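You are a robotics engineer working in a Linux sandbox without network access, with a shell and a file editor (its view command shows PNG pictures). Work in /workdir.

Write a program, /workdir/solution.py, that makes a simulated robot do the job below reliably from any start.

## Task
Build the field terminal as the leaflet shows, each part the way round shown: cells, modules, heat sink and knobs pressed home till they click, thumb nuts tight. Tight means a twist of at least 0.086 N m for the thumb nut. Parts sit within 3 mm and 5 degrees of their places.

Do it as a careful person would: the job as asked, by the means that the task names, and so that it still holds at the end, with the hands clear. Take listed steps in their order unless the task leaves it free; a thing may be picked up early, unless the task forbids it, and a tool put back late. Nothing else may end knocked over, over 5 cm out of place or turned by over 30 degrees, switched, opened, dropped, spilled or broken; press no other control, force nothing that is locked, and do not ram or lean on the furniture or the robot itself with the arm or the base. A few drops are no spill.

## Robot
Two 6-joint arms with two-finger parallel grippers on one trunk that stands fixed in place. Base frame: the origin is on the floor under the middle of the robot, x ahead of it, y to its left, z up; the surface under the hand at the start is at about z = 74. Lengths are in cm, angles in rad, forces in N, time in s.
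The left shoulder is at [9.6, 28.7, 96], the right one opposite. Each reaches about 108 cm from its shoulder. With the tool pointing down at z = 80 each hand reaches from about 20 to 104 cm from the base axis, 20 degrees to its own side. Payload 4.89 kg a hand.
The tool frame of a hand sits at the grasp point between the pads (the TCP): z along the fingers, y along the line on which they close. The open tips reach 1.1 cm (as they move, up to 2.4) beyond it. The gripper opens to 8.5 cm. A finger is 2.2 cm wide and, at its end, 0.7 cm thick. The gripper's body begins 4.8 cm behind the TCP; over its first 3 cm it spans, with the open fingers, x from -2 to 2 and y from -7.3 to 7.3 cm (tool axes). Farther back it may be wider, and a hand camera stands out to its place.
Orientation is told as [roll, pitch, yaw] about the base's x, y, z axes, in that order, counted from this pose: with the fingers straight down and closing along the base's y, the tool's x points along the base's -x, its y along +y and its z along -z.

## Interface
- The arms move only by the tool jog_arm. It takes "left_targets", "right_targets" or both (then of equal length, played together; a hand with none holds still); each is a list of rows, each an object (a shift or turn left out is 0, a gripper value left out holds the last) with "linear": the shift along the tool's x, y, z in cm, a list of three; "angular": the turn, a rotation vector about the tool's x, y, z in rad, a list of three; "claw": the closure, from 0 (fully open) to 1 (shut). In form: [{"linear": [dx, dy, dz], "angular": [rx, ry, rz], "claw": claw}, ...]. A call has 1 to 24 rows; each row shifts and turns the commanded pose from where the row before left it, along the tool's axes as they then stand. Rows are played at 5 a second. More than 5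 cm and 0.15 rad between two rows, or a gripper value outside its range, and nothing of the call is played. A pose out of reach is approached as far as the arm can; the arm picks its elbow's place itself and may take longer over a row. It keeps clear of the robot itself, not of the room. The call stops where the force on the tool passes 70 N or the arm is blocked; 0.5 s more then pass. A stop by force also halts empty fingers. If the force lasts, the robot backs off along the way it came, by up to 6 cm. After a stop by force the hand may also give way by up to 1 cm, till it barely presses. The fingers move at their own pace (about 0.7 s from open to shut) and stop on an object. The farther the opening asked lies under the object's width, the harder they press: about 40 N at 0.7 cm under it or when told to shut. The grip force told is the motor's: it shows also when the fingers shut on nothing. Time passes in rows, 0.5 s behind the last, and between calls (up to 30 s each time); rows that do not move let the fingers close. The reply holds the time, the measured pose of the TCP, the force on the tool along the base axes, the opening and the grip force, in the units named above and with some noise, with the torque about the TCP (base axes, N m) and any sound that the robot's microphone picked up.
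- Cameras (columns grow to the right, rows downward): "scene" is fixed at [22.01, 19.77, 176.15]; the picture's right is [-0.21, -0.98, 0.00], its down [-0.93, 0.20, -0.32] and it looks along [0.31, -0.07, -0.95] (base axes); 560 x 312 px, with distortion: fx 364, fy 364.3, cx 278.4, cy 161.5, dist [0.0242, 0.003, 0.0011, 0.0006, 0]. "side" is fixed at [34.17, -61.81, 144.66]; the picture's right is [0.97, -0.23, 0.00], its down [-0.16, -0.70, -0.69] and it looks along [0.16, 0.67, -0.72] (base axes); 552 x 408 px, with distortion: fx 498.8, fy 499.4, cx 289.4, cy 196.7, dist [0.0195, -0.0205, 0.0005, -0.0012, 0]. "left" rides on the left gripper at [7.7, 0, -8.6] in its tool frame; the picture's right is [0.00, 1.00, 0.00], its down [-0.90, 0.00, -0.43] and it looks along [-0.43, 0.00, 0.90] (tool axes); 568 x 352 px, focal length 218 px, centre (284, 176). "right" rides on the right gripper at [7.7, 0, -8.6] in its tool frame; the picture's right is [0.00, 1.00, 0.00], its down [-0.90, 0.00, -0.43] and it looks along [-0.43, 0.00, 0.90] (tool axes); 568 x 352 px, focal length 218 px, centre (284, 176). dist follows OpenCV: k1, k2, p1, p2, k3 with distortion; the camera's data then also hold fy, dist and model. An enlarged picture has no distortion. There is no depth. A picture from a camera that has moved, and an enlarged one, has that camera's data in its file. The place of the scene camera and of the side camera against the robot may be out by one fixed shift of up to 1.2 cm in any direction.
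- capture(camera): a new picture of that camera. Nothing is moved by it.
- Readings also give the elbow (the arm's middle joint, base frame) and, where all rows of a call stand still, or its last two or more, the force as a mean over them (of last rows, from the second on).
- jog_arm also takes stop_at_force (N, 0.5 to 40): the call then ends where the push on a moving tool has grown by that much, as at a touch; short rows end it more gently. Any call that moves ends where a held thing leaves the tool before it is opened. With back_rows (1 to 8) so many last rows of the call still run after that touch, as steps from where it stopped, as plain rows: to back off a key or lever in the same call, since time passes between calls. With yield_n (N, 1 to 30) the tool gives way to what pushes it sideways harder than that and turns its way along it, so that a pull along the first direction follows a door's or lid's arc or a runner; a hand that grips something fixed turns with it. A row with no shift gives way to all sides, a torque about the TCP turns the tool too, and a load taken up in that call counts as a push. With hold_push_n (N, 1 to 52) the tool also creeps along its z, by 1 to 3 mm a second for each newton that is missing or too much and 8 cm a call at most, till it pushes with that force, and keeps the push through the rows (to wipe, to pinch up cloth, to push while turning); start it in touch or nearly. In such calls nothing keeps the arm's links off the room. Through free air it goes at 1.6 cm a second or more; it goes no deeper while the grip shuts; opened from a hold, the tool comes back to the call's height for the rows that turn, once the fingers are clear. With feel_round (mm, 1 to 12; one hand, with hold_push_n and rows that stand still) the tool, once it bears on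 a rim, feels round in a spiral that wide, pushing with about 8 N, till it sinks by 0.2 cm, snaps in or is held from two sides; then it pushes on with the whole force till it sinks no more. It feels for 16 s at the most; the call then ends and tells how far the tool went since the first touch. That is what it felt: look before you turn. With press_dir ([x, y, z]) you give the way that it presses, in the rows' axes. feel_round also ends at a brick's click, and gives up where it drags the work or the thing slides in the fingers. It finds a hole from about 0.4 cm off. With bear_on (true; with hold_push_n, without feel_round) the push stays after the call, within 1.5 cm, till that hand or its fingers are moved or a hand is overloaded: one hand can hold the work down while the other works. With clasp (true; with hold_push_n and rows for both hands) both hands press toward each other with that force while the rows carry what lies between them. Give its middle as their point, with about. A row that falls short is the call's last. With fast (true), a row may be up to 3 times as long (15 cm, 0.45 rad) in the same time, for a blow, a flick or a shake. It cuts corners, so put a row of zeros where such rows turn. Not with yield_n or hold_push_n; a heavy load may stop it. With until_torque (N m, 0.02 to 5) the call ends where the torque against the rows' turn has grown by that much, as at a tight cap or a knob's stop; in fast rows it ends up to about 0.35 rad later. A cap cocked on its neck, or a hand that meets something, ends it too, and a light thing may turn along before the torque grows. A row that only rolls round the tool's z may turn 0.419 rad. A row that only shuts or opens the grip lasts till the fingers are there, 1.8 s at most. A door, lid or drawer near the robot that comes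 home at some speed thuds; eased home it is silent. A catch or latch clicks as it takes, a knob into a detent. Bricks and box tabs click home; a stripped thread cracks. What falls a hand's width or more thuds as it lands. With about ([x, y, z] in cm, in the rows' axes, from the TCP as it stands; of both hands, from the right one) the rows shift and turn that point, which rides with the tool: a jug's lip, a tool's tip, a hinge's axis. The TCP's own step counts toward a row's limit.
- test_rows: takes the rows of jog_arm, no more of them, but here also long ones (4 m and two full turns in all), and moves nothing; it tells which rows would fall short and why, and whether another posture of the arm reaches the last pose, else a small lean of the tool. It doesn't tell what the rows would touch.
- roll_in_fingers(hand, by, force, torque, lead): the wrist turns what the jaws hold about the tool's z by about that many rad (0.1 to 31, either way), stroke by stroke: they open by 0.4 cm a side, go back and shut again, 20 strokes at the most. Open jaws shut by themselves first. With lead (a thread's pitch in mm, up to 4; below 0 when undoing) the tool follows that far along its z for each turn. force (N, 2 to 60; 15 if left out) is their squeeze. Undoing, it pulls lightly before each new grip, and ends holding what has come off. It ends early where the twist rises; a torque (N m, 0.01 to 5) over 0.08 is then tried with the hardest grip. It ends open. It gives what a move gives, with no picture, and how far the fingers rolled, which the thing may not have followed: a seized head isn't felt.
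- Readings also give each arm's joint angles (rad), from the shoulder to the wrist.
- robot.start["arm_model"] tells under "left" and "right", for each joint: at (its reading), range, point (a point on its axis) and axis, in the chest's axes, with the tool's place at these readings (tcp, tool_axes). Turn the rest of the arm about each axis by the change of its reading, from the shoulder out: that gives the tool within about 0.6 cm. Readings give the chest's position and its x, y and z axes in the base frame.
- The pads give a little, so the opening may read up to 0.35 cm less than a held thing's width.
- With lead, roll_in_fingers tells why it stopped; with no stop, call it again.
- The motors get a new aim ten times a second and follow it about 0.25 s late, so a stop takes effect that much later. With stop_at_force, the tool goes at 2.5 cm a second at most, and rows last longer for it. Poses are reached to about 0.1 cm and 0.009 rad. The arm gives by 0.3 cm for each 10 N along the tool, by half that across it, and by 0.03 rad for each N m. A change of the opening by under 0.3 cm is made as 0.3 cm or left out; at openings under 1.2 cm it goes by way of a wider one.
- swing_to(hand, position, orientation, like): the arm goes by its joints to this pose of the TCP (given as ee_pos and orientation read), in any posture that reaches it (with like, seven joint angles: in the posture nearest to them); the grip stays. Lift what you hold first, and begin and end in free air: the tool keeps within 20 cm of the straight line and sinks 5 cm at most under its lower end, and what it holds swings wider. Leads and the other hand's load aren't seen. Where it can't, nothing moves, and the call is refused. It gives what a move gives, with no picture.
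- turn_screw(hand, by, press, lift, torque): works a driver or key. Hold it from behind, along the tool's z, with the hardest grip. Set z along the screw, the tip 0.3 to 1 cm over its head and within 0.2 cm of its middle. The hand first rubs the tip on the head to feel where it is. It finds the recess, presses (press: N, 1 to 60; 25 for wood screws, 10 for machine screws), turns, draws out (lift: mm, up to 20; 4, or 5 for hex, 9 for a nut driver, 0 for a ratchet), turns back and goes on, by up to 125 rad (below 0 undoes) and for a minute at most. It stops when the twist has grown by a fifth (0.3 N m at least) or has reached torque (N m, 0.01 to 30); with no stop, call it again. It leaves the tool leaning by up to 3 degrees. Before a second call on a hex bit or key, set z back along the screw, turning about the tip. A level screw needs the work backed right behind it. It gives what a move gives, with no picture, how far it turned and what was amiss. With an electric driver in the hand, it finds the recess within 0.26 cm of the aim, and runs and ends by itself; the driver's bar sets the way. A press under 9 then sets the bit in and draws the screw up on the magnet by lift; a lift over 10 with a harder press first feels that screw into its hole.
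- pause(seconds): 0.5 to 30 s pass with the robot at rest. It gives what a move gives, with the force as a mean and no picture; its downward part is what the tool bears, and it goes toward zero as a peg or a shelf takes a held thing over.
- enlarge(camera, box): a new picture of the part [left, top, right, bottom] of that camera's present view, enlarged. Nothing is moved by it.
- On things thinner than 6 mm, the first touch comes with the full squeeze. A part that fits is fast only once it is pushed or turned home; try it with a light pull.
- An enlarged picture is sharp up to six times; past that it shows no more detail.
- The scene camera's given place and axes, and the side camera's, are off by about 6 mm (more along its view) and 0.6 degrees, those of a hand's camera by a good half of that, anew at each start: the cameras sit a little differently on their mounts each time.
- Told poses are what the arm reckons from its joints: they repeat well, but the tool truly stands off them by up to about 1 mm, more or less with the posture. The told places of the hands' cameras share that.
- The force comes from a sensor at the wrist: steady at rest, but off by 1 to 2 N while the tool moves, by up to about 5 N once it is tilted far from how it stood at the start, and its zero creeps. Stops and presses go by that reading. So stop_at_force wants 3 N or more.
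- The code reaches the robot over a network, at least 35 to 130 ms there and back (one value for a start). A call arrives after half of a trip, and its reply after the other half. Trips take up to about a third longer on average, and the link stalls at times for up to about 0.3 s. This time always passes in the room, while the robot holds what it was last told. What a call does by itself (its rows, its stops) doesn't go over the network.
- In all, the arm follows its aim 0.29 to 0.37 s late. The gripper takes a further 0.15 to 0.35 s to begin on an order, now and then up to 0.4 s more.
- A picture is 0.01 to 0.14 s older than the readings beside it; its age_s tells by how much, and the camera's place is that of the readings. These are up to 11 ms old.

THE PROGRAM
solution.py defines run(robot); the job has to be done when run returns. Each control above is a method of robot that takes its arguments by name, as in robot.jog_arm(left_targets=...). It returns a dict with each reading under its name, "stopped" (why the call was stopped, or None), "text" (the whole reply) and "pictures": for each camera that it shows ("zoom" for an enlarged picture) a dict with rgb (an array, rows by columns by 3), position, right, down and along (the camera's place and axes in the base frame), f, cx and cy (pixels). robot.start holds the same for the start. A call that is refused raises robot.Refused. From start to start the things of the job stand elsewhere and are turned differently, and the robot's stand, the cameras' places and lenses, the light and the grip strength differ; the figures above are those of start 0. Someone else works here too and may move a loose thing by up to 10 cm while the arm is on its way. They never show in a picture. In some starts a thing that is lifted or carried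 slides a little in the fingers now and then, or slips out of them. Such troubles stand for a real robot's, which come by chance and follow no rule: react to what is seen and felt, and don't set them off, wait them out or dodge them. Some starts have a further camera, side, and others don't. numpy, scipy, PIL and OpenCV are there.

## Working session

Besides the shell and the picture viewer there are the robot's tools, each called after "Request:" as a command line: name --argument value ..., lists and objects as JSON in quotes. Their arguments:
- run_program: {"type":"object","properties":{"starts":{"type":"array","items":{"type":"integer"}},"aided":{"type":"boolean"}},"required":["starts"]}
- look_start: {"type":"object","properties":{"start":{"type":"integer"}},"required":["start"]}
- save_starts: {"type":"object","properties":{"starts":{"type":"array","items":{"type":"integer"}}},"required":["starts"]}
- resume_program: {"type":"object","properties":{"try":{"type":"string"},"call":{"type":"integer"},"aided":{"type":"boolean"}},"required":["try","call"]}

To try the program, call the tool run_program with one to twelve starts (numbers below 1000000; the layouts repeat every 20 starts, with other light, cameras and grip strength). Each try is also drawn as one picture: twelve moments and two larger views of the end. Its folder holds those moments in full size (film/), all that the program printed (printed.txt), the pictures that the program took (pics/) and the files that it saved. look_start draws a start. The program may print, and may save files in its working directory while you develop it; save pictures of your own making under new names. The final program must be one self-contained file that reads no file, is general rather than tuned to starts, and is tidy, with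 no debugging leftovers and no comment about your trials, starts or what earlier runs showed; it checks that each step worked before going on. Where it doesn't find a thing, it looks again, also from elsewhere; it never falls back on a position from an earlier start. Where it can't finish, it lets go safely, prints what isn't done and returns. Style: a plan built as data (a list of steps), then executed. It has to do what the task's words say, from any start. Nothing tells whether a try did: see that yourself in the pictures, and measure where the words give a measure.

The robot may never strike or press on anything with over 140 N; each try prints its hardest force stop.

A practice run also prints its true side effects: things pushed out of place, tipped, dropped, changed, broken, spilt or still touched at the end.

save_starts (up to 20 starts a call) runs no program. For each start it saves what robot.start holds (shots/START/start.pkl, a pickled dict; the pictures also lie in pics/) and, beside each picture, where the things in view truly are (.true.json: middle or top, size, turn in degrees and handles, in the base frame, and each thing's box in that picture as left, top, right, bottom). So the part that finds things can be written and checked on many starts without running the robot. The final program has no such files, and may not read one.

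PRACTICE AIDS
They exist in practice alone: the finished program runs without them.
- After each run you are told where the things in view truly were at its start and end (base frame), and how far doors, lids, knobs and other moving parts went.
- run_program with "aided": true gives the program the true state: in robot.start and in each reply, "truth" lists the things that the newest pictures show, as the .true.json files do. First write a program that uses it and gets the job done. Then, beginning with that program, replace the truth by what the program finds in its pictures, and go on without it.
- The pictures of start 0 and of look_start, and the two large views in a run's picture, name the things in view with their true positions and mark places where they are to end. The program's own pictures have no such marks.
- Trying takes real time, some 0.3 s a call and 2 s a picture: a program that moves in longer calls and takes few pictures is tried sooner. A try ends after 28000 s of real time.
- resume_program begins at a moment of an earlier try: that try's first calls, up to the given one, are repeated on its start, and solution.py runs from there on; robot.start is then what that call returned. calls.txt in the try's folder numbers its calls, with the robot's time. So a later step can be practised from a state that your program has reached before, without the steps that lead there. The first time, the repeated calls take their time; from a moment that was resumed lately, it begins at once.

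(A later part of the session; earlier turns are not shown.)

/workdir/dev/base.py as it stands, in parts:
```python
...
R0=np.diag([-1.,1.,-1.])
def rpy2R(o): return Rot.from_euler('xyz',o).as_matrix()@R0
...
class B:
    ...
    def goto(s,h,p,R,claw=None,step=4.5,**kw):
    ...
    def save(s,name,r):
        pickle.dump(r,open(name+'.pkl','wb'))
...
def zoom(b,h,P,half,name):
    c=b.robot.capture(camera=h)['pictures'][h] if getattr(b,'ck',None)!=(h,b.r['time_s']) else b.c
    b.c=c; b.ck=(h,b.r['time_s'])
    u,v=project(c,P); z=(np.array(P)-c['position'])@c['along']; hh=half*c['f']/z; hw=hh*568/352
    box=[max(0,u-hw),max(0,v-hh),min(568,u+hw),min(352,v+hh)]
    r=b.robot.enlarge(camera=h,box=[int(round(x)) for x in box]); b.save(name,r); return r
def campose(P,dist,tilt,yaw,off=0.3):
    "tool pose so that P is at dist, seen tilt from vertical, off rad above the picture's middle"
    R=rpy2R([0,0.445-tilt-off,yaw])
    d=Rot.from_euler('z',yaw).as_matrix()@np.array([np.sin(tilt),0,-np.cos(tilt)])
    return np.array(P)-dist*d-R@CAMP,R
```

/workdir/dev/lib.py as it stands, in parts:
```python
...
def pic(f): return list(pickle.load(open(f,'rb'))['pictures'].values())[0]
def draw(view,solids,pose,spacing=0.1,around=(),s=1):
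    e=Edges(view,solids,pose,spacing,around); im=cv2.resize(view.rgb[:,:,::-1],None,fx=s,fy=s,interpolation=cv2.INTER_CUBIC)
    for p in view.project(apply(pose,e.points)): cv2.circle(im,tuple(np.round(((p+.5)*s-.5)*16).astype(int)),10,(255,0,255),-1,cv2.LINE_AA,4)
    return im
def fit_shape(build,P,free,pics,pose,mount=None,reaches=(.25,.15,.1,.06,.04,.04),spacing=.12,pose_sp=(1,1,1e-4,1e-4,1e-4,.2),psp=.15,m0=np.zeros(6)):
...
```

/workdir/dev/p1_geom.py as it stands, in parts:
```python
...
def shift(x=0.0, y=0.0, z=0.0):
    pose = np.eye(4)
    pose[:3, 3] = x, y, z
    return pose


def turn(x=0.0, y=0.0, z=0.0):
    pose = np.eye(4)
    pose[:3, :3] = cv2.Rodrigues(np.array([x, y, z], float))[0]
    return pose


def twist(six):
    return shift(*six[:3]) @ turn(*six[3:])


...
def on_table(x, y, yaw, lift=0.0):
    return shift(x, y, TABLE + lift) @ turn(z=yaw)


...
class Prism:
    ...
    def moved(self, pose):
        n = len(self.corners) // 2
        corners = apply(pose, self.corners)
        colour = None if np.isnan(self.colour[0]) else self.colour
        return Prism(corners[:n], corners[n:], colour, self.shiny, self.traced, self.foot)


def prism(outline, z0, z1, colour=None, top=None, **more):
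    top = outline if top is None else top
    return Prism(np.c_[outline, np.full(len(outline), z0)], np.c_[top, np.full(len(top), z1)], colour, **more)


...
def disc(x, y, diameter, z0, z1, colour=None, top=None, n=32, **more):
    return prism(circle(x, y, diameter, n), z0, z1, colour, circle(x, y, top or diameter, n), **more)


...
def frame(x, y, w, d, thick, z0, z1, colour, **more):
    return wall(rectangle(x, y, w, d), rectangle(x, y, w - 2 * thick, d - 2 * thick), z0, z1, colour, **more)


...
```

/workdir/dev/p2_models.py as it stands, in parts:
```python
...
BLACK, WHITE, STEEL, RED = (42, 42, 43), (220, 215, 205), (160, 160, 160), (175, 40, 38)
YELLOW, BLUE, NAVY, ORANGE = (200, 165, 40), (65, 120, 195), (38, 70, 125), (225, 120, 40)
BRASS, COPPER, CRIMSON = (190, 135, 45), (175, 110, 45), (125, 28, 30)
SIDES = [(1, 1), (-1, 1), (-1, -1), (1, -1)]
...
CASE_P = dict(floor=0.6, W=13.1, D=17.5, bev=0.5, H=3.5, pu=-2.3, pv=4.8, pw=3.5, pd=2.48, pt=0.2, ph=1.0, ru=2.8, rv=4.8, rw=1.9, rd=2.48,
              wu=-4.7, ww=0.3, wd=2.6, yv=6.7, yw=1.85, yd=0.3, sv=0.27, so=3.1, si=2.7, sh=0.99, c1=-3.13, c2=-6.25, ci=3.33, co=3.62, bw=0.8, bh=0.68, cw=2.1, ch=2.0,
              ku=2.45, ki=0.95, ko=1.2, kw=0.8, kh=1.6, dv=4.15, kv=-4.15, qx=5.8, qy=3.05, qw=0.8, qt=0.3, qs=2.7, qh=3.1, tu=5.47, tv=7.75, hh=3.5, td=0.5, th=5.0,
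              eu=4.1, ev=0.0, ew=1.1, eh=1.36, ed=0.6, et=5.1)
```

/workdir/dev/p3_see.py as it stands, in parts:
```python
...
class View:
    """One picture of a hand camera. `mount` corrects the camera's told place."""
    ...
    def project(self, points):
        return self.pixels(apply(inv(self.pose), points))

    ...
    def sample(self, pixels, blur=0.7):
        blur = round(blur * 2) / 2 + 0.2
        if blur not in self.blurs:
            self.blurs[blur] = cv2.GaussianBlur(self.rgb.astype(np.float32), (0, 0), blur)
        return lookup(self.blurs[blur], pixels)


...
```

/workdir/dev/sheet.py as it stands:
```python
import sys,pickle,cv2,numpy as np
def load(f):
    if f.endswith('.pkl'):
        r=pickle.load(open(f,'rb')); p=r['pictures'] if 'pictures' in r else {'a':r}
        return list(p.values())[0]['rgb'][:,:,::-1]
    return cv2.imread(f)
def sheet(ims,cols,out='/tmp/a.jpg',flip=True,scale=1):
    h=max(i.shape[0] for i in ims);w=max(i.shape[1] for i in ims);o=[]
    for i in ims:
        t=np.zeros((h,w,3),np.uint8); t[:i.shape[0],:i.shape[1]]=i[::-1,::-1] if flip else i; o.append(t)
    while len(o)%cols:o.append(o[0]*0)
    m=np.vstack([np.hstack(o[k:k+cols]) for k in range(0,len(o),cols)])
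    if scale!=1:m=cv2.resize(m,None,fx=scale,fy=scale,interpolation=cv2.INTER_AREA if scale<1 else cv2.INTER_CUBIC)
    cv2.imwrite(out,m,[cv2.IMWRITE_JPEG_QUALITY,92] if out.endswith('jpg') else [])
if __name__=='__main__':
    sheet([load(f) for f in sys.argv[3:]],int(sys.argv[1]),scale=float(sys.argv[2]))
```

View /tmp/a.jpg

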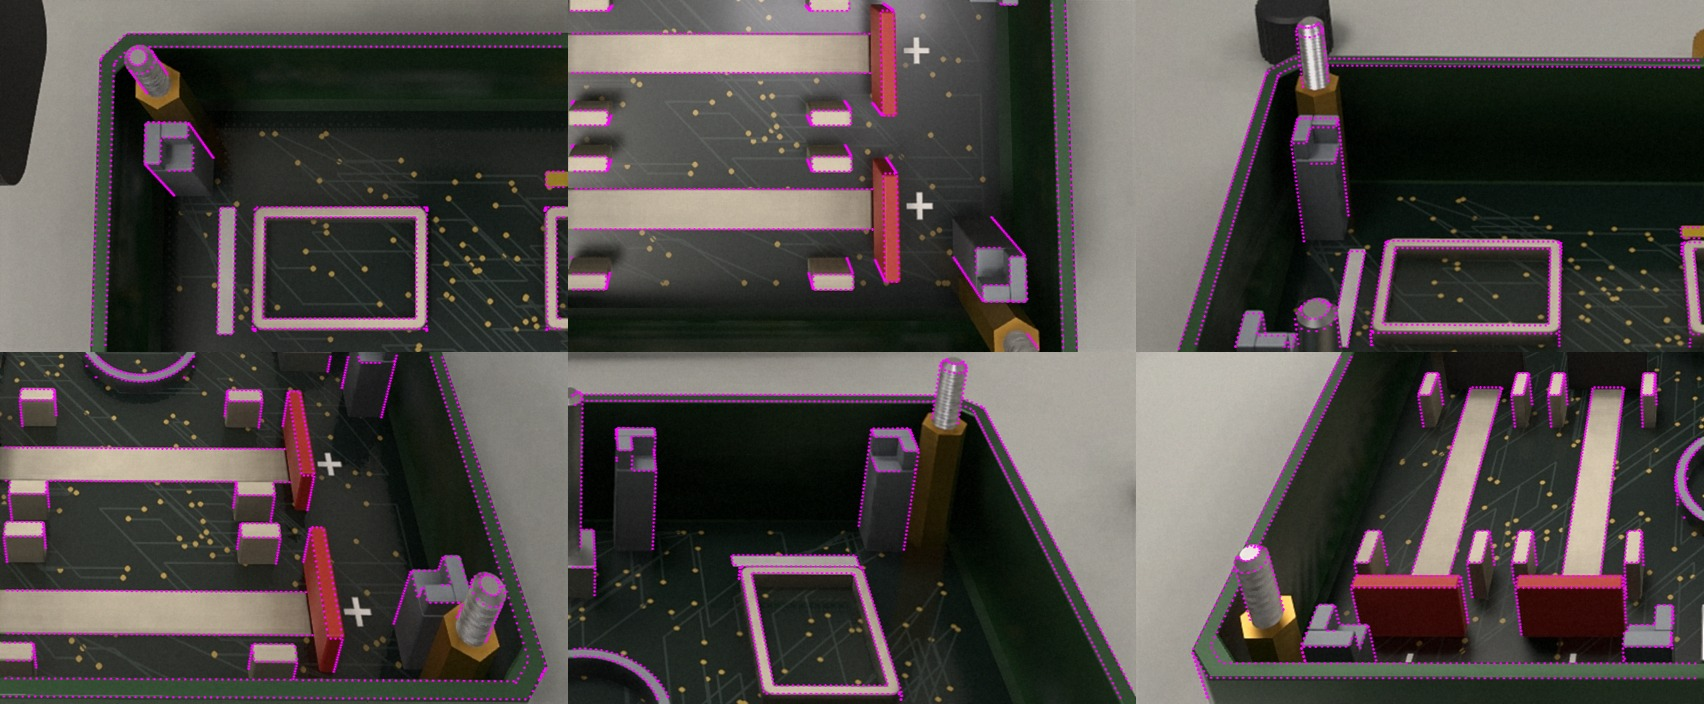

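```bash
cd /workdir; cat >> dev/p2_models.py <<'E'
CASE_P.update(floor=0.57,W=13.06,D=17.46,bev=0.46,H=3.47,pu=-2.3,pv=4.8,pw=3.48,pd=2.48,pt=0.2,ph=0.94,ru=2.8,rv=4.8,rw=1.88,rd=2.48,wu=-4.65,ww=.31,wd=2.6,yv=6.7,yw=1.81,yd=.31,sv=0.3,so=3.09,si=2.7,sh=1.07,c1=-3.1,c2=-6.2,ci=3.36,co=3.63,bw=.8,bh=.66,cw=2.0,ch=1.93,ku=2.4,ki=.96,ko=1.25,kw=.78,kh=1.62,dv=4.1,kv=-4.1,qx=5.75,qy=3.05,qw=.79,qt=.29,qs=2.65,qh=3.15,tu=5.45,tv=7.75,td=.5,th=4.98,eu=4.1,ev=0,ew=1.17,eh=1.34,ed=.6,et=5.1)
def processor_shape(p):
    return [box(0,0,3,2,0,p['b0'],BLACK,traced=False),box(0,0,p['w'],p['d'],p['b0'],p['b1'],CRIMSON,foot=True),
            box(p['wx'],0,p['ww'],p['wd'],p['b1'],p['wh'],WHITE),box(p['dx'],0,p['dw'],p['dw'],p['b1'],p['dh'],STEEL,shiny=True)]+frame(p['fx'],0,p['fw'],p['fd'],p['ft'],p['b1'],p['fh'],BLACK)
PROC_P=dict(b0=.38,b1=.54,w=4.2,d=3.2,wx=-1.65,ww=.5,wd=2.6,wh=.9,dx=.35,dw=1.9,dh=.65,fx=.35,fw=3.05,fd=3.05,ft=.18,fh=1.0)
def radio_shape(p):
    return [box(0,0,1.4,2,0,p['b0'],BLACK,traced=False),box(0,0,p['w'],p['d'],p['b0'],p['b1'],NAVY,foot=True),
            box(0,p['yy'],p['yw'],p['yd'],p['b1'],p['yh'],YELLOW),box(0,p['sy'],p['sw'],p['sd'],p['b1'],p['sh'],STEEL,shiny=True)]
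RADIO_P=dict(b0=.38,b1=.54,w=2.4,d=3.2,yy=1.1,yw=1.8,yd=.5,yh=.7,sy=-.45,sw=2.15,sd=2.05,sh=1.08)
def sink_shape(p):
    g=(np.arange(6)-2.5)*(p['w']-p['t'])/5
    return [box(0,0,p['w'],p['w'],0,p['b'],COPPER,foot=True)]+[box(x,y,p['t'],p['t'],p['b'],p['h'],COPPER) for x in g for y in g]
SINK_P=dict(w=2.6,t=.28,b=.25,h=1.2)
def speaker_shape(p):
    return [disc(0,0,p['d'],0,p['h'],BLACK,foot=True),disc(0,0,p['e'],p['h'],p['g'],STEEL,shiny=True)]
SPK_P=dict(d=2.6,h=1.2,e=2.15,g=1.27)
def cell_shape(p):
    lay=shift(z=p['d']/2)@turn(y=np.pi/2)
    return [disc(0,0,p['d'],-p['a'],p['m'],BLUE,foot=True).moved(lay),disc(0,0,p['d'],p['m'],p['b'],RED,foot=True).moved(lay)]
CELL_P=dict(d=1.82,a=3.2,m=2.1,b=3.2)
def display_shape(p):
    return [box(0,0,p['w'],p['d'],0,p['h'],STEEL,shiny=True,foot=True),box(p['sx'],p['sy'],p['sw'],p['sd'],p['h'],p['h']+.01,(35,35,37))]
DISP_P=dict(w=10.8,d=5.4,h=.8,sx=0,sy=0,sw=10.3,sd=4.9)
def keyboard_shape(p):
    s=[box(0,0,p['w'],p['d'],0,p['h'],(55,55,56),foot=True)]
    s+=[box((i-4.5)*p['px'],p['y0']+j*p['py'],p['kw'],p['kd'],p['h'],p['kh'],WHITE) for i in range(10) for j in (1,2,3)]
    return s+[box(0,p['y0'],p['ow'],p['kd'],p['h'],p['kh'],ORANGE)]+[box(a*p['ex'],p['y0'],p['ew'],p['kd'],p['h'],p['kh'],WHITE) for a in (-1,1)]
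KEY_P=dict(w=10.8,d=5.4,h=.8,px=.98,py=1.08,y0=-1.62,kw=.8,kd=.88,kh=1.08,ow=5.75,ex=3.92,ew=1.8)
def plate_shape(p):
    w,d,b,h=p['w']/2,p['d']/2,p['bev'],p['h']; wx,v0,v1=p['wx'],p['v0'],p['v1']
    s=[prism(a*np.array([(w,v1),(w,d-b),(w-b,d),(b-w,d),(-w,d-b),(-w,v1)]),0,h,(60,100,58),foot=True) for a in (-1,1)]
    s+=[box(a*(w+wx)/2,0,w-wx,2*v1,0,h,(60,100,58),foot=True) for a in (-1,1)]+[box(0,(v0-p['k0'])/2,2*wx,v0+p['k0'],0,h,(60,100,58),foot=True)]
    s+=[disc(a*p['tu'],c*p['tv'],p['td'],h,h+.005,(20,25,20),n=16) for a,c in SIDES]+[disc(a*p['eu'],0,p['ed'],h,h+.005,(20,25,20),n=16) for a in (-1,1)]
    s+=[box(0,p['ov'],p['ow'],p['od'],h,h+.01,ORANGE)]+[box(i*p['gp'],p['gv'],p['gw'],p['gd'],h,h+.005,(40,45,40)) for i in range(-3,4)]
    return s
PLATE_P=dict(w=13.1,d=17.5,bev=.46,h=.62,wx=5.0,v0=1.85,k0=1.85,v1=6.4,tu=5.45,tv=7.75,td=.7,eu=4.1,ed=.85,ov=-8.1,ow=5.8,od=.5,gp=.4,gv=0,gw=.15,gd=1.8)
def nut_shape(p):
    return [disc(0,0,p['c'],0,p['z'],BRASS,traced=False),disc(0,0,p['d'],p['z'],p['h'],BRASS,foot=True),disc(0,0,p['e'],p['h'],p['h']+.005,(60,40,15),n=16)]
NUT_P=dict(c=1.15,z=.25,d=1.56,h=1.08,e=.56)
def knob_shape(p):
    return [disc(0,0,p['d'],0,p['z'],BLACK,foot=True),disc(0,0,p['d'],p['z'],p['h'],BLACK,top=p['e'])]
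KNOB_P=dict(d=1.78,z=1.3,h=1.4,e=1.55)
E
cat > /tmp/f2.py <<'E'
import sys; sys.path.insert(0,'/workdir/dev')
from lib import *
pics=[pic(f) for f in sorted(glob.glob('/workdir/runs/003_start0/case?_?.pkl'))]
_,pose,m=pickle.load(open('/tmp/case.pkl','rb'))
_,pose,m=fit_shape(case_shape,CASE_P,[],pics,pose,m0=m,reaches=(.1,.06,.04),spacing=.25)
ims=[]
for n,sh,P,xy,ks in [('processor',processor_shape,PROC_P,(74,-7.7,-110,0),(0,1,2)),('radio',radio_shape,RADIO_P,(74.1,-19.2,-80,0),(0,1)),('heat',sink_shape,SINK_P,(70.8,-25.4,144,0),(0,1)),
  ('round',speaker_shape,SPK_P,(46.9,-14.9,0,0),(0,1,2)),('battery',cell_shape,CELL_P,(52.9,-8.2,-75,0),(0,1,2)),('display',display_shape,DISP_P,(40.6,-5.3,-166,0),(0,1,2)),
  ('keyboard',keyboard_shape,KEY_P,(61.6,-11,-99,0),(0,1,2)),('face',plate_shape,PLATE_P,(60.7,26.3,-87,1.2),(0,1,2)),('thumb',nut_shape,NUT_P,(71.3,2.2,0,0),(0,2)),('encoder',knob_shape,KNOB_P,(71.8,-1.8,0,0),(0,1,2))]:
    pics=[pic(f'/workdir/runs/004_start0/{n}{k}.pkl') for k in ks]; print(n)
    pose=on_table(xy[0],xy[1],np.radians(xy[2]),xy[3])
    P,pose,_=fit_shape(sh,P,list(P),pics,pose,mount=m,reaches=(.2,.15,.1,.08,.06,.05,.04,.04),psp=.05,spacing=.1 if n!='face' else .2,pose_sp=(.1,.1,1e-4,1e-4,1e-4,.05))
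    ims+=[draw(View(p,twist(m)),sh(P),pose,.08 if n!='face' else .2) for p in (pics[0],pics[-1])]
sheet(ims,4,scale=.72)
E
time python3 /tmp/f2.py
```

```text
inl 0.75 mad 0.0117 mount [ 0.264  0.417 -0.037 -0.007 -0.    -0.002] pose [58.48   5.476 74.   ] -90.12

processor
inl 0.8 mad 0.0057 mount [ 0.264  0.417 -0.037 -0.007 -0.    -0.001] pose [73.977 -7.764 74.   ] -110.13
b0=0.523, b1=0.527, w=4.221, d=3.139, wx=-1.726, ww=0.497, wd=2.556, wh=0.951, dx=0.318, dw=1.978, dh=0.745, fx=0.317, fw=3.040, fd=3.039, ft=0.170, fh=1.030
radio
inl 0.83 mad 0.0042 mount [ 0.264  0.417 -0.037 -0.007 -0.    -0.002] pose [ 74.169 -19.216  74.   ] -79.72
b0=0.409, b1=0.546, w=2.410, d=3.289, yy=1.111, yw=1.804, yd=0.500, yh=0.815, sy=-0.474, sw=2.143, sd=2.077, sh=1.038
heat
inl 0.95 mad 0.0045 mount [ 0.264  0.417 -0.037 -0.007 -0.    -0.002] pose [ 70.803 -25.397  74.   ] 144.38
w=2.610, t=0.299, b=0.249?, h=1.199
round
inl 0.98 mad 0.0039 mount [ 0.264  0.417 -0.037 -0.007 -0.    -0.002] pose [ 46.885 -14.987  74.   ] -3.79
d=2.596, h=1.342, e=2.102, g=1.402
battery
inl 0.56 mad 0.018 mount [ 0.264  0.417 -0.037 -0.007 -0.    -0.002] pose [52.872 -8.248 74.   ] -75.02
d=1.819, a=3.202?, m=2.134?, b=3.169?
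display
inl 0.88 mad 0.0046 mount [ 0.264  0.417 -0.037 -0.007 -0.    -0.001] pose [40.547 -5.304 74.   ] -165.91
w=10.810?, d=5.560, h=0.861, sx=-0.021?, sy=0.092, sw=10.350, sd=4.891
keyboard
inl 0.82 mad 0.0093 mount [ 0.264  0.417 -0.037 -0.007 -0.001 -0.002] pose [ 61.657 -11.063  74.   ] -99.51
w=10.801, d=5.405, h=0.805, px=1.003, py=1.098, y0=-1.659, kw=0.783, kd=0.841, kh=1.083, ow=5.770, ex=4.007, ew=1.780
face
inl 0.6 mad 0.0143 mount [ 0.264  0.417 -0.037 -0.007 -0.    -0.001] pose [60.627 26.294 75.2  ] -87.16
w=13.057, d=17.420, bev=0.470?, h=0.685, wx=4.922, v0=1.905, k0=1.720, v1=6.427, tu=5.453, tv=7.740, td=0.604, eu=4.100, ed=0.825, ov=-8.135, ow=5.802?, od=0.526, gp=0.397, gv=0.112, gw=0.163, gd=1.805
thumb
inl 0.76 mad 0.0086 mount [ 0.264  0.417 -0.037 -0.007 -0.    -0.002] pose [71.254  2.216 74.   ] -0.27
c=1.150?, z=0.244?, d=1.576, h=1.061, e=0.575
encoder
inl 0.85 mad 0.0063 mount [ 0.264  0.417 -0.037 -0.007 -0.    -0.002] pose [71.741 -1.878 74.   ] 3.44
d=1.798, z=1.309, h=1.399, e=1.553?
real	0m9.453s
user	0m11.214s
sys	0m0.267s
```

View /tmp/a.jpg

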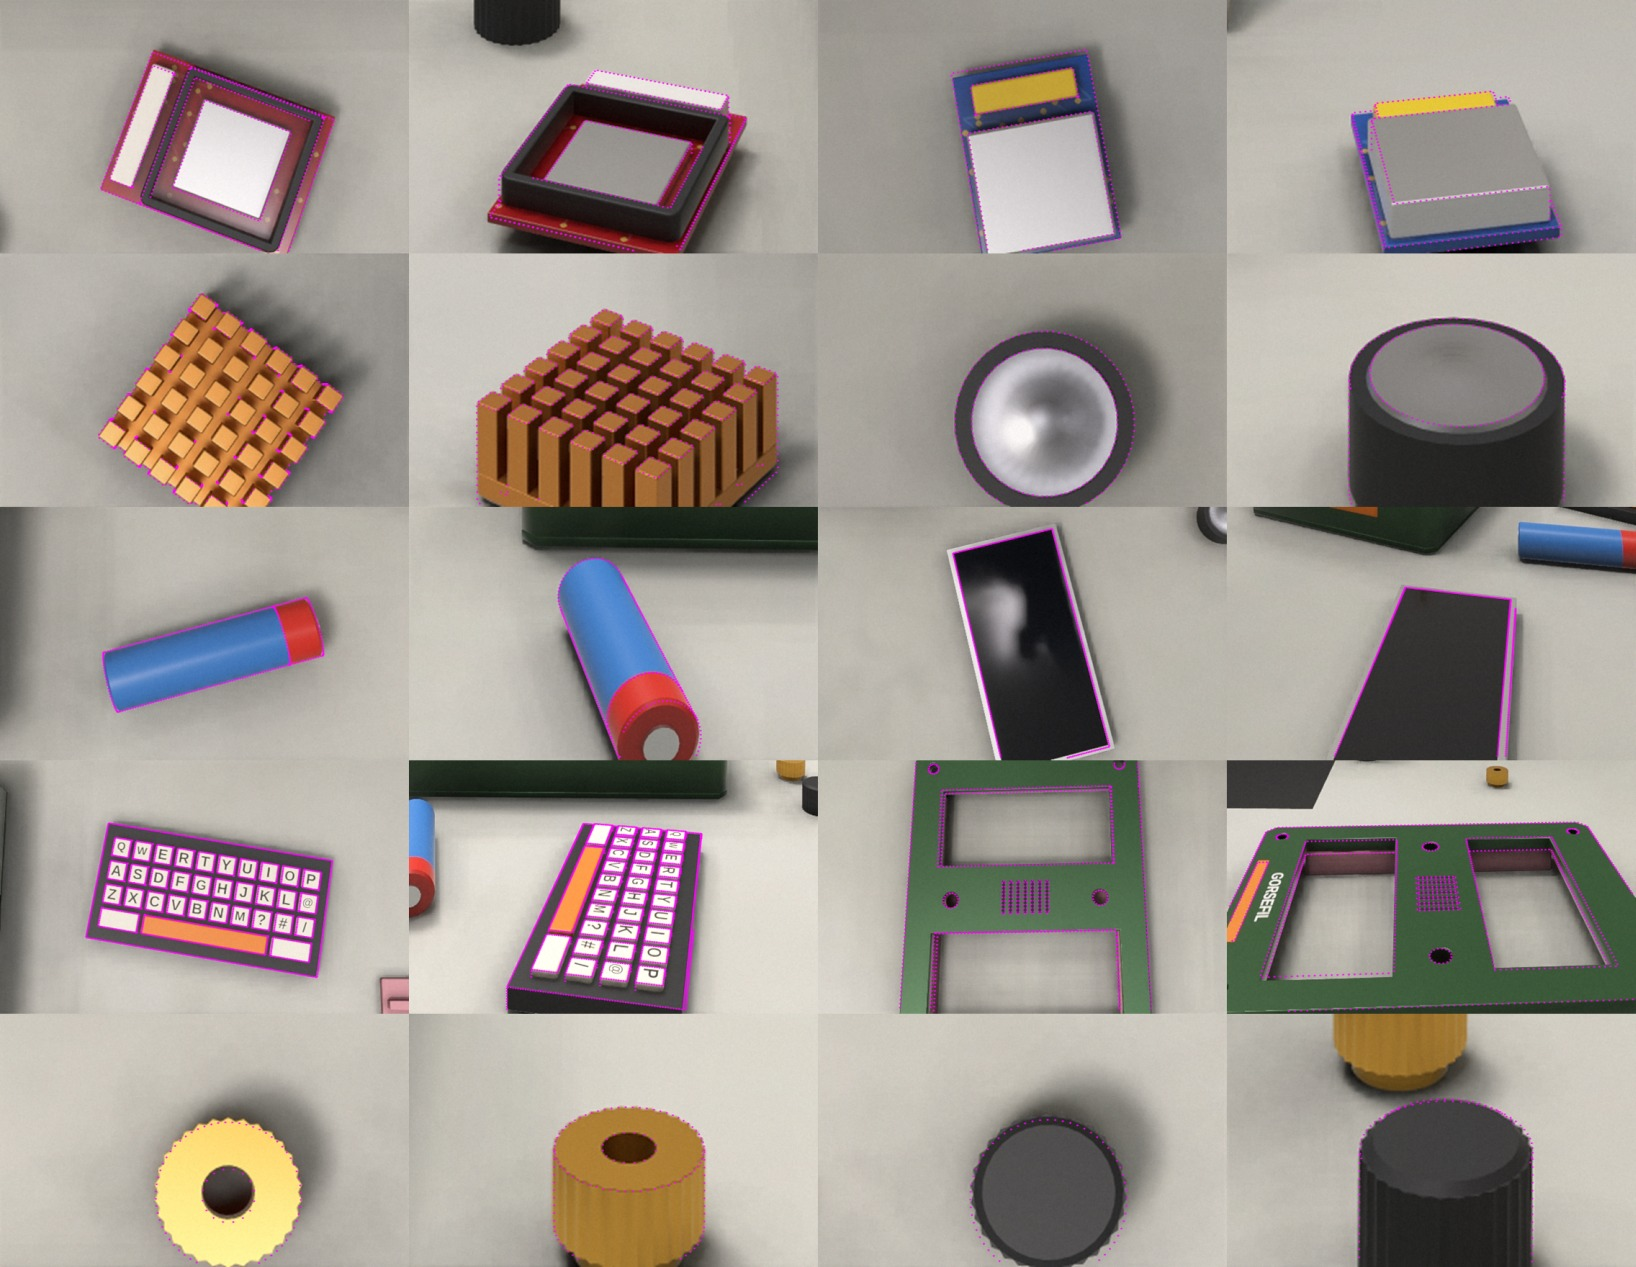

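```bash
cd /workdir; cat dev/base.py > solution.py; cat >> solution.py <<'E'
def show(t,r,h='right'): print(t,r['time_s'],r[h+'_ee_pos'],r[h+'_orientation'],r[h+'_ft_force'],r[h+'_grip_width'],r[h+'_gripper_force'],r['stopped'])
def run(robot):
    b=B(robot)
    def jog(rows,h='right',**k):
        b.r=robot.jog_arm(**{h+'_targets':rows},**k); return b.r
    b.goto('right',[55,-5,100],rpy2R([0,0,1.57]))
    P=np.array([55,-5,104.])
    p,R=campose(P,36,1.57,-1.57,0.4); b.goto('left',p,R); jog([{},{}],'left')
    for c in (0,.15,.3,.45,.6,.7,.8,.85,.9,.95,1,.8,.6):
        show(c,jog([{'claw':c}]))
        if c in (0,.3,.6,.8,1):
            show(c,jog([{},{}]))
            zoom(b,'left',P+[0,0,1],9,f'g{c}'); b.save(f'own{c}',robot.capture(camera='right')); b.save(f'r{c}',b.r)
    b.goto('right',[55,-5,100],rpy2R([0,0,0])); jog([{},{}]); zoom(b,'left',P+[0,0,3],11,'gside'); b.save('rside',b.r)
    b.goto('left',[55,45,105],rpy2R([0,0,0]))
    show('a',b.goto('right',[36,-20,79],rpy2R([0,0,0])))
    for k in range(3): show('still',jog([{}]))
    for k in range(3): show('x.03',jog([{'linear':[.03,0,0]}]))
    show('x0',jog([{},{}]))
    for c in (1,.75,.35,0):
        jog([{'claw':c}])
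        r=jog([{'linear':[0,0,.2]}]*22,stop_at_force=5); show(('touch',c),r)
        if c==1: print(r['text'][-400:])
        show('hold',jog([{},{},{}]))
        for k in range(2): show('push',jog([{'linear':[0,0,.2]},{},{},{}]))
        show('up',jog([{'linear':[0,0,-2]},{},{}]))
    print(robot.test_rows(right_targets=[{'linear':[-80,0,0]}]))
E
```

```text
(no output)
```

Request:
run_program --starts '[0]'

```text
start 0: the program ran to its end; ended at 92 s after 82 calls; force stops 0; side effects: none; picture: runs/005_start0/film.png
truly, at the start (base frame, cm): terminal case middle [58.5, 5.5, 76.6], turned -90.0 degrees; round speaker middle [46.9, -14.9, 74.6], turned -105.0 degrees; keyboard unit middle [61.6, -11.0, 74.5], turned -99.0 degrees; display unit middle [40.6, -5.3, 74.4], turned -166.0 degrees; face plate middle [60.7, 26.3, 75.5], turned -87.0 degrees; battery cell middle [52.9, -8.2, 74.9], turned -75.0 degrees; battery cell middle [41.6, 15.0, 74.9], turned 43.0 degrees; processor module middle [74.0, -7.7, 74.5], turned -110.0 degrees; heat sink middle [70.8, -25.4, 74.6], turned 144.0 degrees; radio module middle [74.1, -19.2, 74.5], turned -80.0 degrees; thumb nut middle [82.2, 31.1, 74.5], turned 59.0 degrees; thumb nut middle [43.6, 25.9, 74.5], turned -79.0 degrees; thumb nut middle [65.2, 43.3, 74.5], turned -82.0 degrees; thumb nut middle [71.3, 2.2, 74.5], turned -48.0 degrees; encoder knob middle [71.8, -1.8, 74.7], turned 62.0 degrees; encoder knob middle [72.5, 12.8, 74.7], turned -3.0 degrees
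truly, at the end (base frame, cm): terminal case middle [58.5, 5.5, 76.6], turned -90.0 degrees; round speaker middle [46.9, -14.9, 74.6], turned -105.0 degrees; keyboard unit middle [61.6, -11.0, 74.5], turned -99.0 degrees; display unit middle [40.6, -5.3, 74.4], turned -166.0 degrees; face plate middle [60.7, 26.3, 75.5], turned -87.0 degrees; battery cell middle [52.9, -8.2, 74.9], turned -75.0 degrees; battery cell middle [41.6, 15.0, 74.9], turned 43.0 degrees; processor module middle [74.0, -7.7, 74.5], turned -110.0 degrees; heat sink middle [70.8, -25.4, 74.6], turned 144.0 degrees; radio module middle [74.1, -19.2, 74.5], turned -80.0 degrees; thumb nut middle [82.2, 31.1, 74.5], turned 59.0 degrees; thumb nut middle [43.6, 25.9, 74.5], turned -79.0 degrees; thumb nut middle [65.2, 43.3, 74.5], turned -82.0 degrees; thumb nut middle [71.3, 2.2, 74.5], turned -48.0 degrees; encoder knob middle [71.8, -1.8, 74.7], turned 62.0 degrees; encoder knob middle [72.5, 12.8, 74.7], turned -3.0 degrees
.3 [35.82, -19.9, 76.36] [0.002, 0.007, 0.002] [-0.6, -0.3, 0.3] 0.0 31.5 None
push 58.8 [35.82, -19.9, 76.35] [0.002, 0.005, 0.002] [-2.1, -0.6, 6.0] 0.0 31.7 None
push 60.3 [35.82, -19.9, 76.35] [0.002, 0.004, 0.002] [-3.5, -1.3, 12.8] 0.0 32.0 None
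up 61.7 [35.83, -19.9, 77.96] [0.002, 0.007, 0.002] [0.1, -0.2, -0.3] 0.0 31.9 None
('touch', 0.75) 65.6 [35.85, -19.88, 76.38] [0.0, 0.007, 0.002] [0.4, -0.8, 0.5] 2.08 0.1 stopped in row 10 (right hand): the force on the tool changed by as much as was asked; the commanded pose now lies on the row's line, as far along as the tool got
hold 66.9 [35.85, -19.88, 76.38] [0.002, 0.007, 0.002] [0.1, -0.7, 0.2] 2.08 0.0 None
push 68.4 [35.85, -19.87, 76.37] [0.0, 0.005, 0.002] [-1.4, -0.8, 5.8] 2.08 0.4 None
push 70.0 [35.85, -19.87, 76.37] [0.0, 0.004, 0.002] [-2.6, -1.5, 12.2] 2.08 0.3 None
up 71.3 [35.82, -19.93, 77.98] [0.001, 0.004, 0.002] [0.0, -0.2, 0.1] 2.08 0.1 None
('touch', 0.35) 75.9 [35.89, -19.92, 75.98] [0.001, 0.004, 0.002] [-0.1, -0.8, 0.9] 5.48 0.0 stopped in row 12 (right hand): the force on the tool changed by as much as was asked; the commanded pose now lies on the row's line, as far along as the tool got
hold 77.2 [35.89, -19.92, 75.98] [0.001, 0.004, 0.002] [-0.6, -0.8, 0.7] 5.48 0.5 None
push 78.7 [35.89, -19.92, 75.97] [0.0, 0.002, 0.002] [-1.6, -0.8, 5.7] 5.52 0.7 None
push 80.2 [35.89, -19.92, 75.95] [0.0, 0.002, 0.002] [-3.0, -1.7, 12.2] 5.56 1.6 None
up 81.6 [35.79, -19.9, 77.6] [0.002, 0.004, 0.002] [-0.2, -0.4, 0.3] 5.48 0.0 None
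('touch', 0) 86.7 [35.84, -19.89, 75.05] [0.0, 0.004, 0.002] [0.0, -0.5, 1.9] 8.52 0.4 stopped in row 15 (right hand): the force on the tool changed by as much as was asked; the commanded pose now lies on the row's line, as far along as the tool got
hold 88.0 [35.84, -19.89, 75.06] [0.002, 0.002, 0.002] [-0.1, -0.5, 1.3] 8.48 0.0 None
push 89.6 [35.84, -19.9, 75.03] [0.0, 0.002, 0.002] [-1.0, -1.1, 6.7] 8.56 1.9 None
push 91.1 [35.84, -19.9, 75.02] [0.0, 0.002, 0.002] [-2.4, -1.6, 12.8] 8.56 2.4 None
up 92.4 [35.82, -19.93, 76.63] [0.002, 0.004, 0.002] [-0.4, -0.1, 0.2] 8.48 0.1 None
{'stopped': None, 'text': 'right hand would fall short: row 1 (row 1: joint 3 at its end (1 is at the shoulder); short by 19.9 cm and 0.0 rad; no clear posture reaches the last pose from here)', 'right hand would fall short': 'row 1 (row 1: joint 3 at its end (1 is at the shoulder); short by 19.9 cm and 0.0 rad; no clear posture reaches the last pose from here)', 'pictures': {}}
```

```bash
cd /workdir/runs/005_start0; head -38 printed.txt | cut -c1-150 | grep -v "^right_\|^left"; python3 - <<'E'
import sys; sys.path.insert(0,'/workdir/dev')
from lib import *
m=twist([0.264,0.417,-0.037,-0.007,0,-0.002])
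# orthophoto of the gripper in the plane through its middle, with a 1 cm grid
ims=[]
for n,rn in (('g0','r0'),('g0.8','r0.8'),('gside','rside')):
    v=View(pic(n+'.pkl')); r=pickle.load(open(rn+'.pkl','rb')); p=np.array(r['right_ee_pos'])
    s=28; X,Z=np.meshgrid(np.arange(-11*s,11*s)/s,np.arange(16*s,-4*s,-1)/s)
    im=v.sample(v.project(np.stack([p[0]+X,X*0+p[1],p[2]+Z],-1)),0.1)[:,:,::-1]
    im=np.ascontiguousarray((255*(im/255)**.6).astype(np.uint8))
    for k in range(22): cv2.line(im,(k*s,0),(k*s,20*s),(0,0,255) if k==11 else (255,180,0),1)
    for k in range(20): cv2.line(im,(0,k*s),(22*s,k*s),(0,0,255) if k==16 else (255,180,0),1)
    ims.append(im)
sheet(ims+[pic(f'own{c}.pkl')['rgb'][::-1,::-1,::-1] for c in (0.3,0.8,1)],3,flip=False)
E
```

```text
0 8.9 [54.97, -5.02, 99.98] [0.0, 0.003, 1.571] [-0.3, -0.3, 0.1] 8.52 0.0 None
0 10.0 [54.97, -5.02, 99.98] [0.0, 0.003, 1.571] [-0.3, -0.4, 0.1] 8.52 0.0 None
0.15 11.7 [54.97, -5.02, 99.98] [0.0, 0.003, 1.571] [-0.1, -0.4, -0.2] 7.24 0.0 None
0.3 12.8 [54.98, -5.03, 99.98] [0.0, 0.003, 1.571] [-0.3, -0.5, -0.1] 5.92 0.1 None
0.3 14.0 [54.98, -5.02, 99.98] [0.0, 0.003, 1.571] [-0.3, -0.4, -0.2] 5.92 0.1 None
0.45 15.5 [54.98, -5.02, 99.98] [0.0, 0.003, 1.571] [-0.4, -0.4, 0.0] 4.72 0.0 None
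0.6 16.8 [54.98, -5.02, 99.98] [0.0, 0.003, 1.571] [-0.2, -0.4, -0.1] 3.4 0.1 None
0.6 17.9 [54.97, -5.03, 99.98] [0.0, 0.003, 1.571] [-0.2, -0.4, -0.1] 3.4 0.0 None
0.7 19.4 [54.98, -5.03, 99.98] [0.0, 0.003, 1.571] [-0.3, -0.4, 0.1] 2.52 0.0 None
0.8 20.7 [54.98, -5.03, 99.98] [0.0, 0.003, 1.571] [-0.4, -0.4, -0.2] 1.72 0.0 None
0.8 21.9 [54.98, -5.02, 99.98] [0.0, 0.003, 1.571] [-0.2, -0.2, 0.1] 1.72 0.0 None
0.85 23.1 [54.98, -5.03, 99.98] [0.0, 0.003, 1.571] [-0.2, -0.4, 0.0] 1.32 0.1 None
0.9 24.5 [54.98, -5.02, 99.98] [0.0, 0.003, 1.571] [-0.3, -0.4, -0.1] 0.84 0.0 None
0.95 26.2 [54.97, -5.03, 99.98] [0.0, 0.003, 1.571] [-0.2, -0.3, 0.1] 0.4 0.0 None
1 27.3 [54.98, -5.03, 99.98] [0.0, 0.003, 1.571] [-0.1, -0.6, 0.0] 0.0 32.0 None
1 28.4 [54.98, -5.03, 99.98] [0.0, 0.003, 1.571] [-0.1, -0.5, 0.0] 0.0 32.1 None
0.8 29.9 [54.98, -5.03, 99.98] [0.0, 0.003, 1.571] [-0.1, -0.2, 0.0] 1.68 0.0 None
0.8 31.1 [54.98, -5.03, 99.98] [0.0, 0.003, 1.571] [-0.3, -0.3, 0.1] 1.68 0.0 None
0.6 32.5 [54.98, -5.02, 99.98] [0.0, 0.003, 1.571] [-0.3, -0.2, 0.1] 3.4 0.1 None
0.6 33.7 [54.97, -5.02, 99.98] [0.0, 0.003, 1.571] [-0.2, -0.5, 0.1] 3.4 0.1 None
a 44.3 [35.9, -19.93, 79.0] [0.001, -0.002, 0.002] [-0.5, -0.7, 0.2] 3.4 0.0 None
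still 45.2 [35.91, -19.92, 79.0] [0.0, -0.002, 0.002] [-0.3, -0.7, 0.5] 3.4 0.0 None
still 46.1 [35.91, -19.92, 79.01] [0.0, -0.002, 0.002] [-0.3, -0.6, 0.4] 3.4 0.0 None
still 47.0 [35.91, -19.92, 79.0] [0.0, -0.002, 0.002] [-0.4, -0.8, 0.6] 3.4 0.0 None
x.03 48.0 [35.91, -19.92, 79.0] [0.0, -0.002, 0.002] [-0.3, -0.8, 0.4] 3.4 0.0 None
x.03 49.0 [35.91, -19.92, 79.0] [0.0, -0.002, 0.002] [-0.4, -0.5, 0.4] 3.4 0.0 None
x.03 49.9 [35.83, -19.9, 79.01] [0.0, -0.002, 0.002] [-0.5, -0.9, 0.0] 3.4 0.0 None
x0 51.0 [35.83, -19.91, 79.0] [0.0, -0.002, 0.002] [-0.4, -0.8, 0.0] 3.4 0.1 None
('touch', 1) 56.0 [35.81, -19.9, 76.36] [0.002, 0.007, 0.002] [-0.7, -0.2, 0.7] 0.0 32.2 stopped in row 15 (right hand): the force on the tool changed
0.251, 0.0, 2.52, 2.765, 1.567, 0.264]
right joints allow a turn about the tool's z of: [2.793, -3.316]
chest position: [-0.0, 0.0, 96.0]
chest axes: [[1.0, 0.0, 0.0], [0.0, 1.0, 0.0], [0.0, 0.0, 1.0]]
stopped in row 15 (right hand): the force on the tool changed by as much as was asked; the commanded pose now lies on the row's line, as far along as 
hold 57.3 [35.82, -19.9, 76.36] [0.002, 0.007, 0.002] [-0.6, -0.3, 0.3] 0.0 31.5 None
push 58.8 [35.82, -19.9, 76.35] [0.002, 0.005, 0.002] [-2.1, -0.6, 6.0] 0.0 31.7 None
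push 60.3 [35.82, -19.9, 76.35] [0.002, 0.004, 0.002] [-3.5, -1.3, 12.8] 0.0 32.0 None
```

View /tmp/a.jpg

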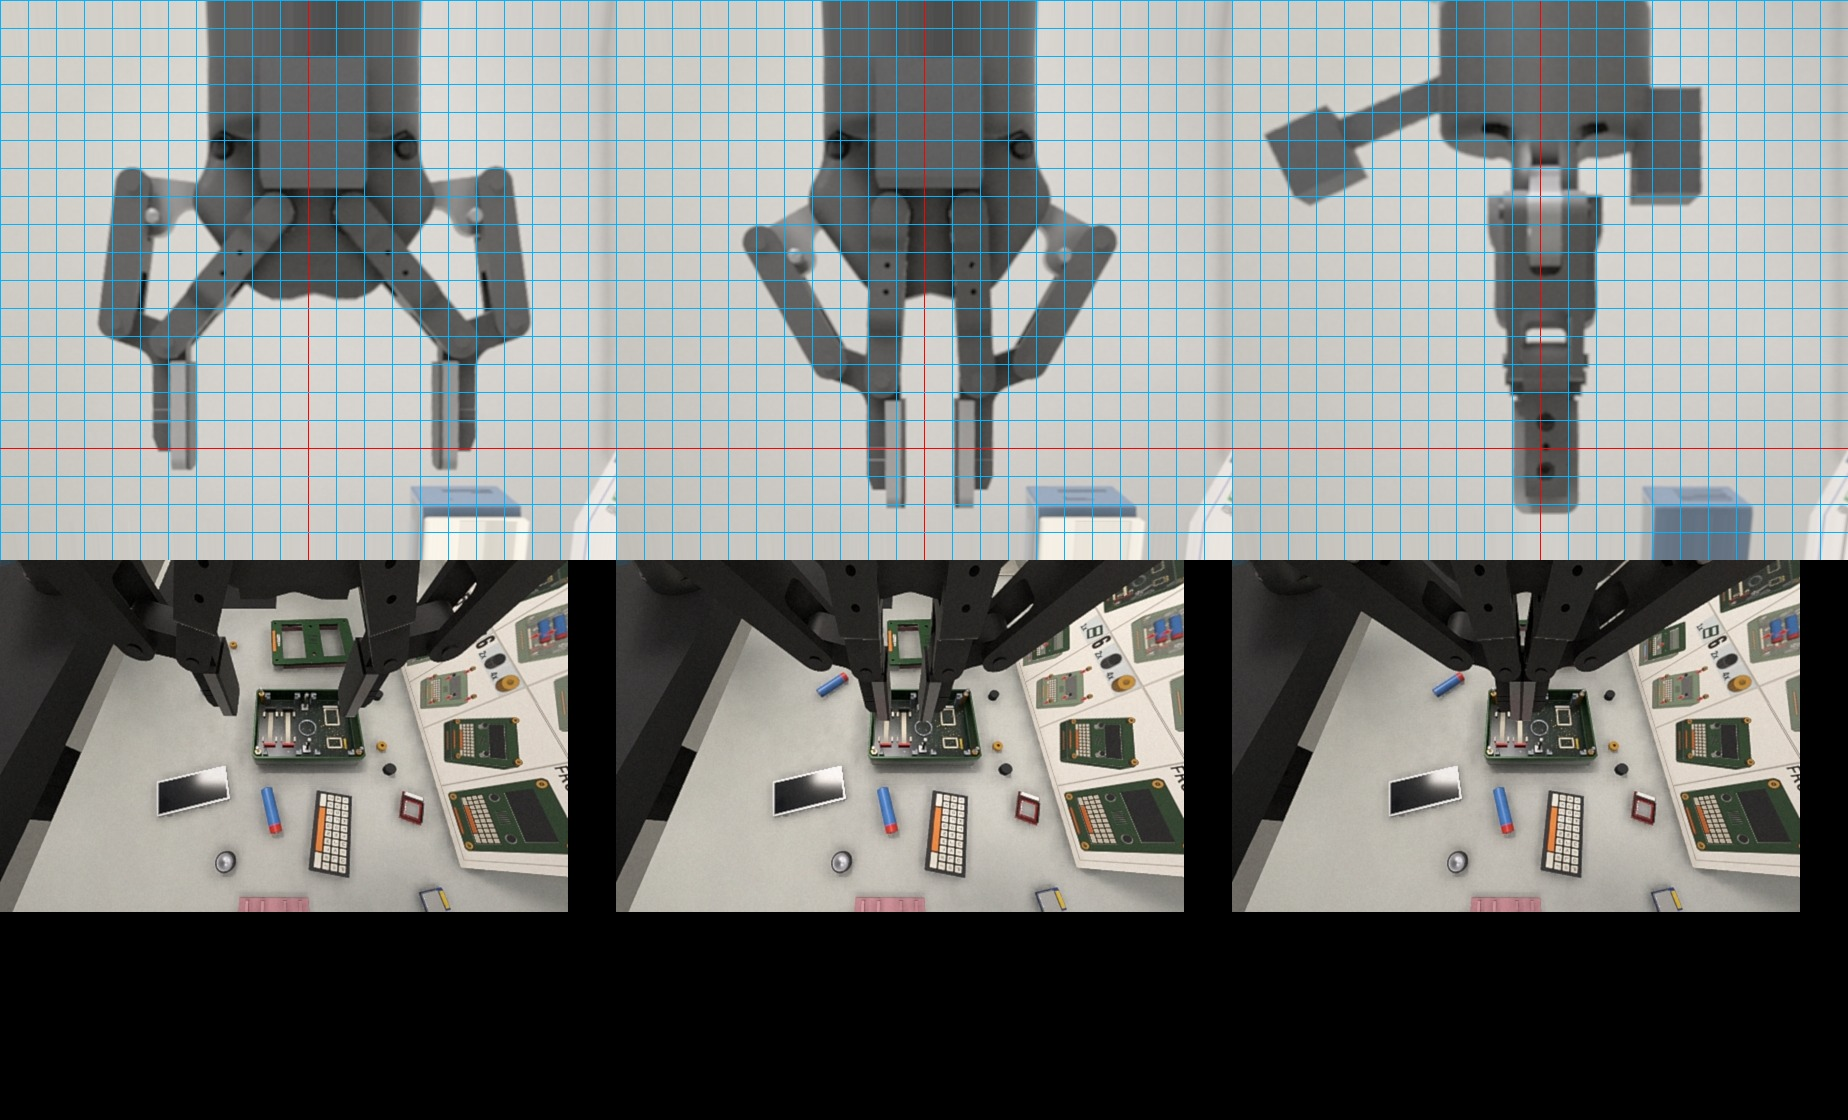

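```bash
cd /workdir; cat dev/base.py > solution.py; cat >> solution.py <<'E'
def run(robot):
    b=B(robot)
    def jog(rows,h='right',**k):
        b.r=robot.jog_arm(**{h+'_targets':rows},**k); return b.r
    b.goto('right',[58,3,88],rpy2R([0,0,0])); jog([{},{}])
    p0=np.array(b.r['right_ee_pos']); cmd=np.zeros(3); L=[]
    def step(d,rows=1,tag=''):
        nonlocal cmd
        cmd=cmd+d
        r=jog([{'linear':(R0@np.array(d)/rows).tolist()}]*rows+[{}])
        L.append((tag,cmd.copy(),np.array(r['right_ee_pos'])-p0,r['right_orientation'],r['right_joint angles']))
    for ax in range(3):
        for s in [1]*7+[-1]*9: step(np.eye(3)[ax]*.025*s,tag='s')
    for k in range(8): step(np.array([0,0,-.4]),2,'d')
    for k in range(3):
        step(np.array([0,0,1.5]),2,'u'); step(np.array([0,0,-1.5]),2,'d')
    b.save('L',L); print('.'*3000)
E
```

```text
(no output)
```

Request:
run_program --starts '[1]'

```text
start 1: the program ran to its end; ended at 79 s after 64 calls; force stops 0; side effects: none; picture: runs/006_start1/film.png
truly, at the start (base frame, cm): terminal case middle [66.6, 2.6, 76.6], turned -90.0 degrees; round speaker middle [51.9, -1.2, 74.6], turned 65.0 degrees; keyboard unit middle [75.8, -23.0, 74.5], turned -178.0 degrees; display unit middle [77.2, -9.3, 74.4], turned 175.0 degrees; face plate middle [68.5, 18.0, 75.5], turned -90.0 degrees; battery cell middle [52.1, -28.9, 74.9], turned -48.0 degrees; battery cell middle [57.9, -18.1, 74.9], turned -39.0 degrees; processor module middle [92.7, -28.9, 74.5], turned -4.0 degrees; heat sink middle [49.7, -8.3, 74.6], turned 49.0 degrees; radio module middle [80.7, 13.7, 74.5], turned -74.0 degrees; thumb nut middle [51.7, 7.8, 74.5], turned 12.0 degrees; thumb nut middle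 [53.9, 11.7, 74.5], turned 155.0 degrees; thumb nut middle [81.5, 20.4, 74.5], turned -87.0 degrees; thumb nut middle [68.1, 28.9, 74.5], turned 102.0 degrees; encoder knob middle [63.9, 31.5, 74.7], turned -9.0 degrees; encoder knob middle [51.7, 16.8, 74.7], turned 51.0 degrees
truly, at the end (base frame, cm): terminal case middle [66.6, 2.6, 76.6], turned -90.0 degrees; round speaker middle [51.9, -1.2, 74.6], turned 65.0 degrees; keyboard unit middle [75.8, -23.0, 74.5], turned -178.0 degrees; display unit middle [77.2, -9.3, 74.4], turned 175.0 degrees; face plate middle [68.5, 18.0, 75.5], turned -90.0 degrees; battery cell middle [52.1, -28.9, 74.9], turned -48.0 degrees; battery cell middle [57.9, -18.1, 74.9], turned -39.0 degrees; processor module middle [92.7, -28.9, 74.5], turned -4.0 degrees; heat sink middle [49.7, -8.3, 74.6], turned 49.0 degrees; radio module middle [80.7, 13.7, 74.5], turned -74.0 degrees; thumb nut middle [51.7, 7.8, 74.5], turned 12.0 degrees; thumb nut middle [53.9, 11.7, 74.5], turned 155.0 degrees; thumb nut middle [81.5, 20.4, 74.5], turned -87.0 degrees; thumb nut middle [68.1, 28.9, 74.5], turned 102.0 degrees; encoder knob middle [63.9, 31.5, 74.7], turned -9.0 degrees; encoder knob middle [51.7, 16.8, 74.7], turned 51.0 degrees
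................................................................................................................................................................................................................................................................................................................................................................................................................................................................................................................................................................................................................................................................................................................................................................................................................................................................................................................................................................................................................................................................................................................................................................................................................................................................................................................................................................................................................................................................................................................................................................................................................................................................................................................................................................................................................................................................................................................................................................................................................................................................................................................................................................................................................................................................................................................................................................................................................................................................................................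...................................................................................................
```

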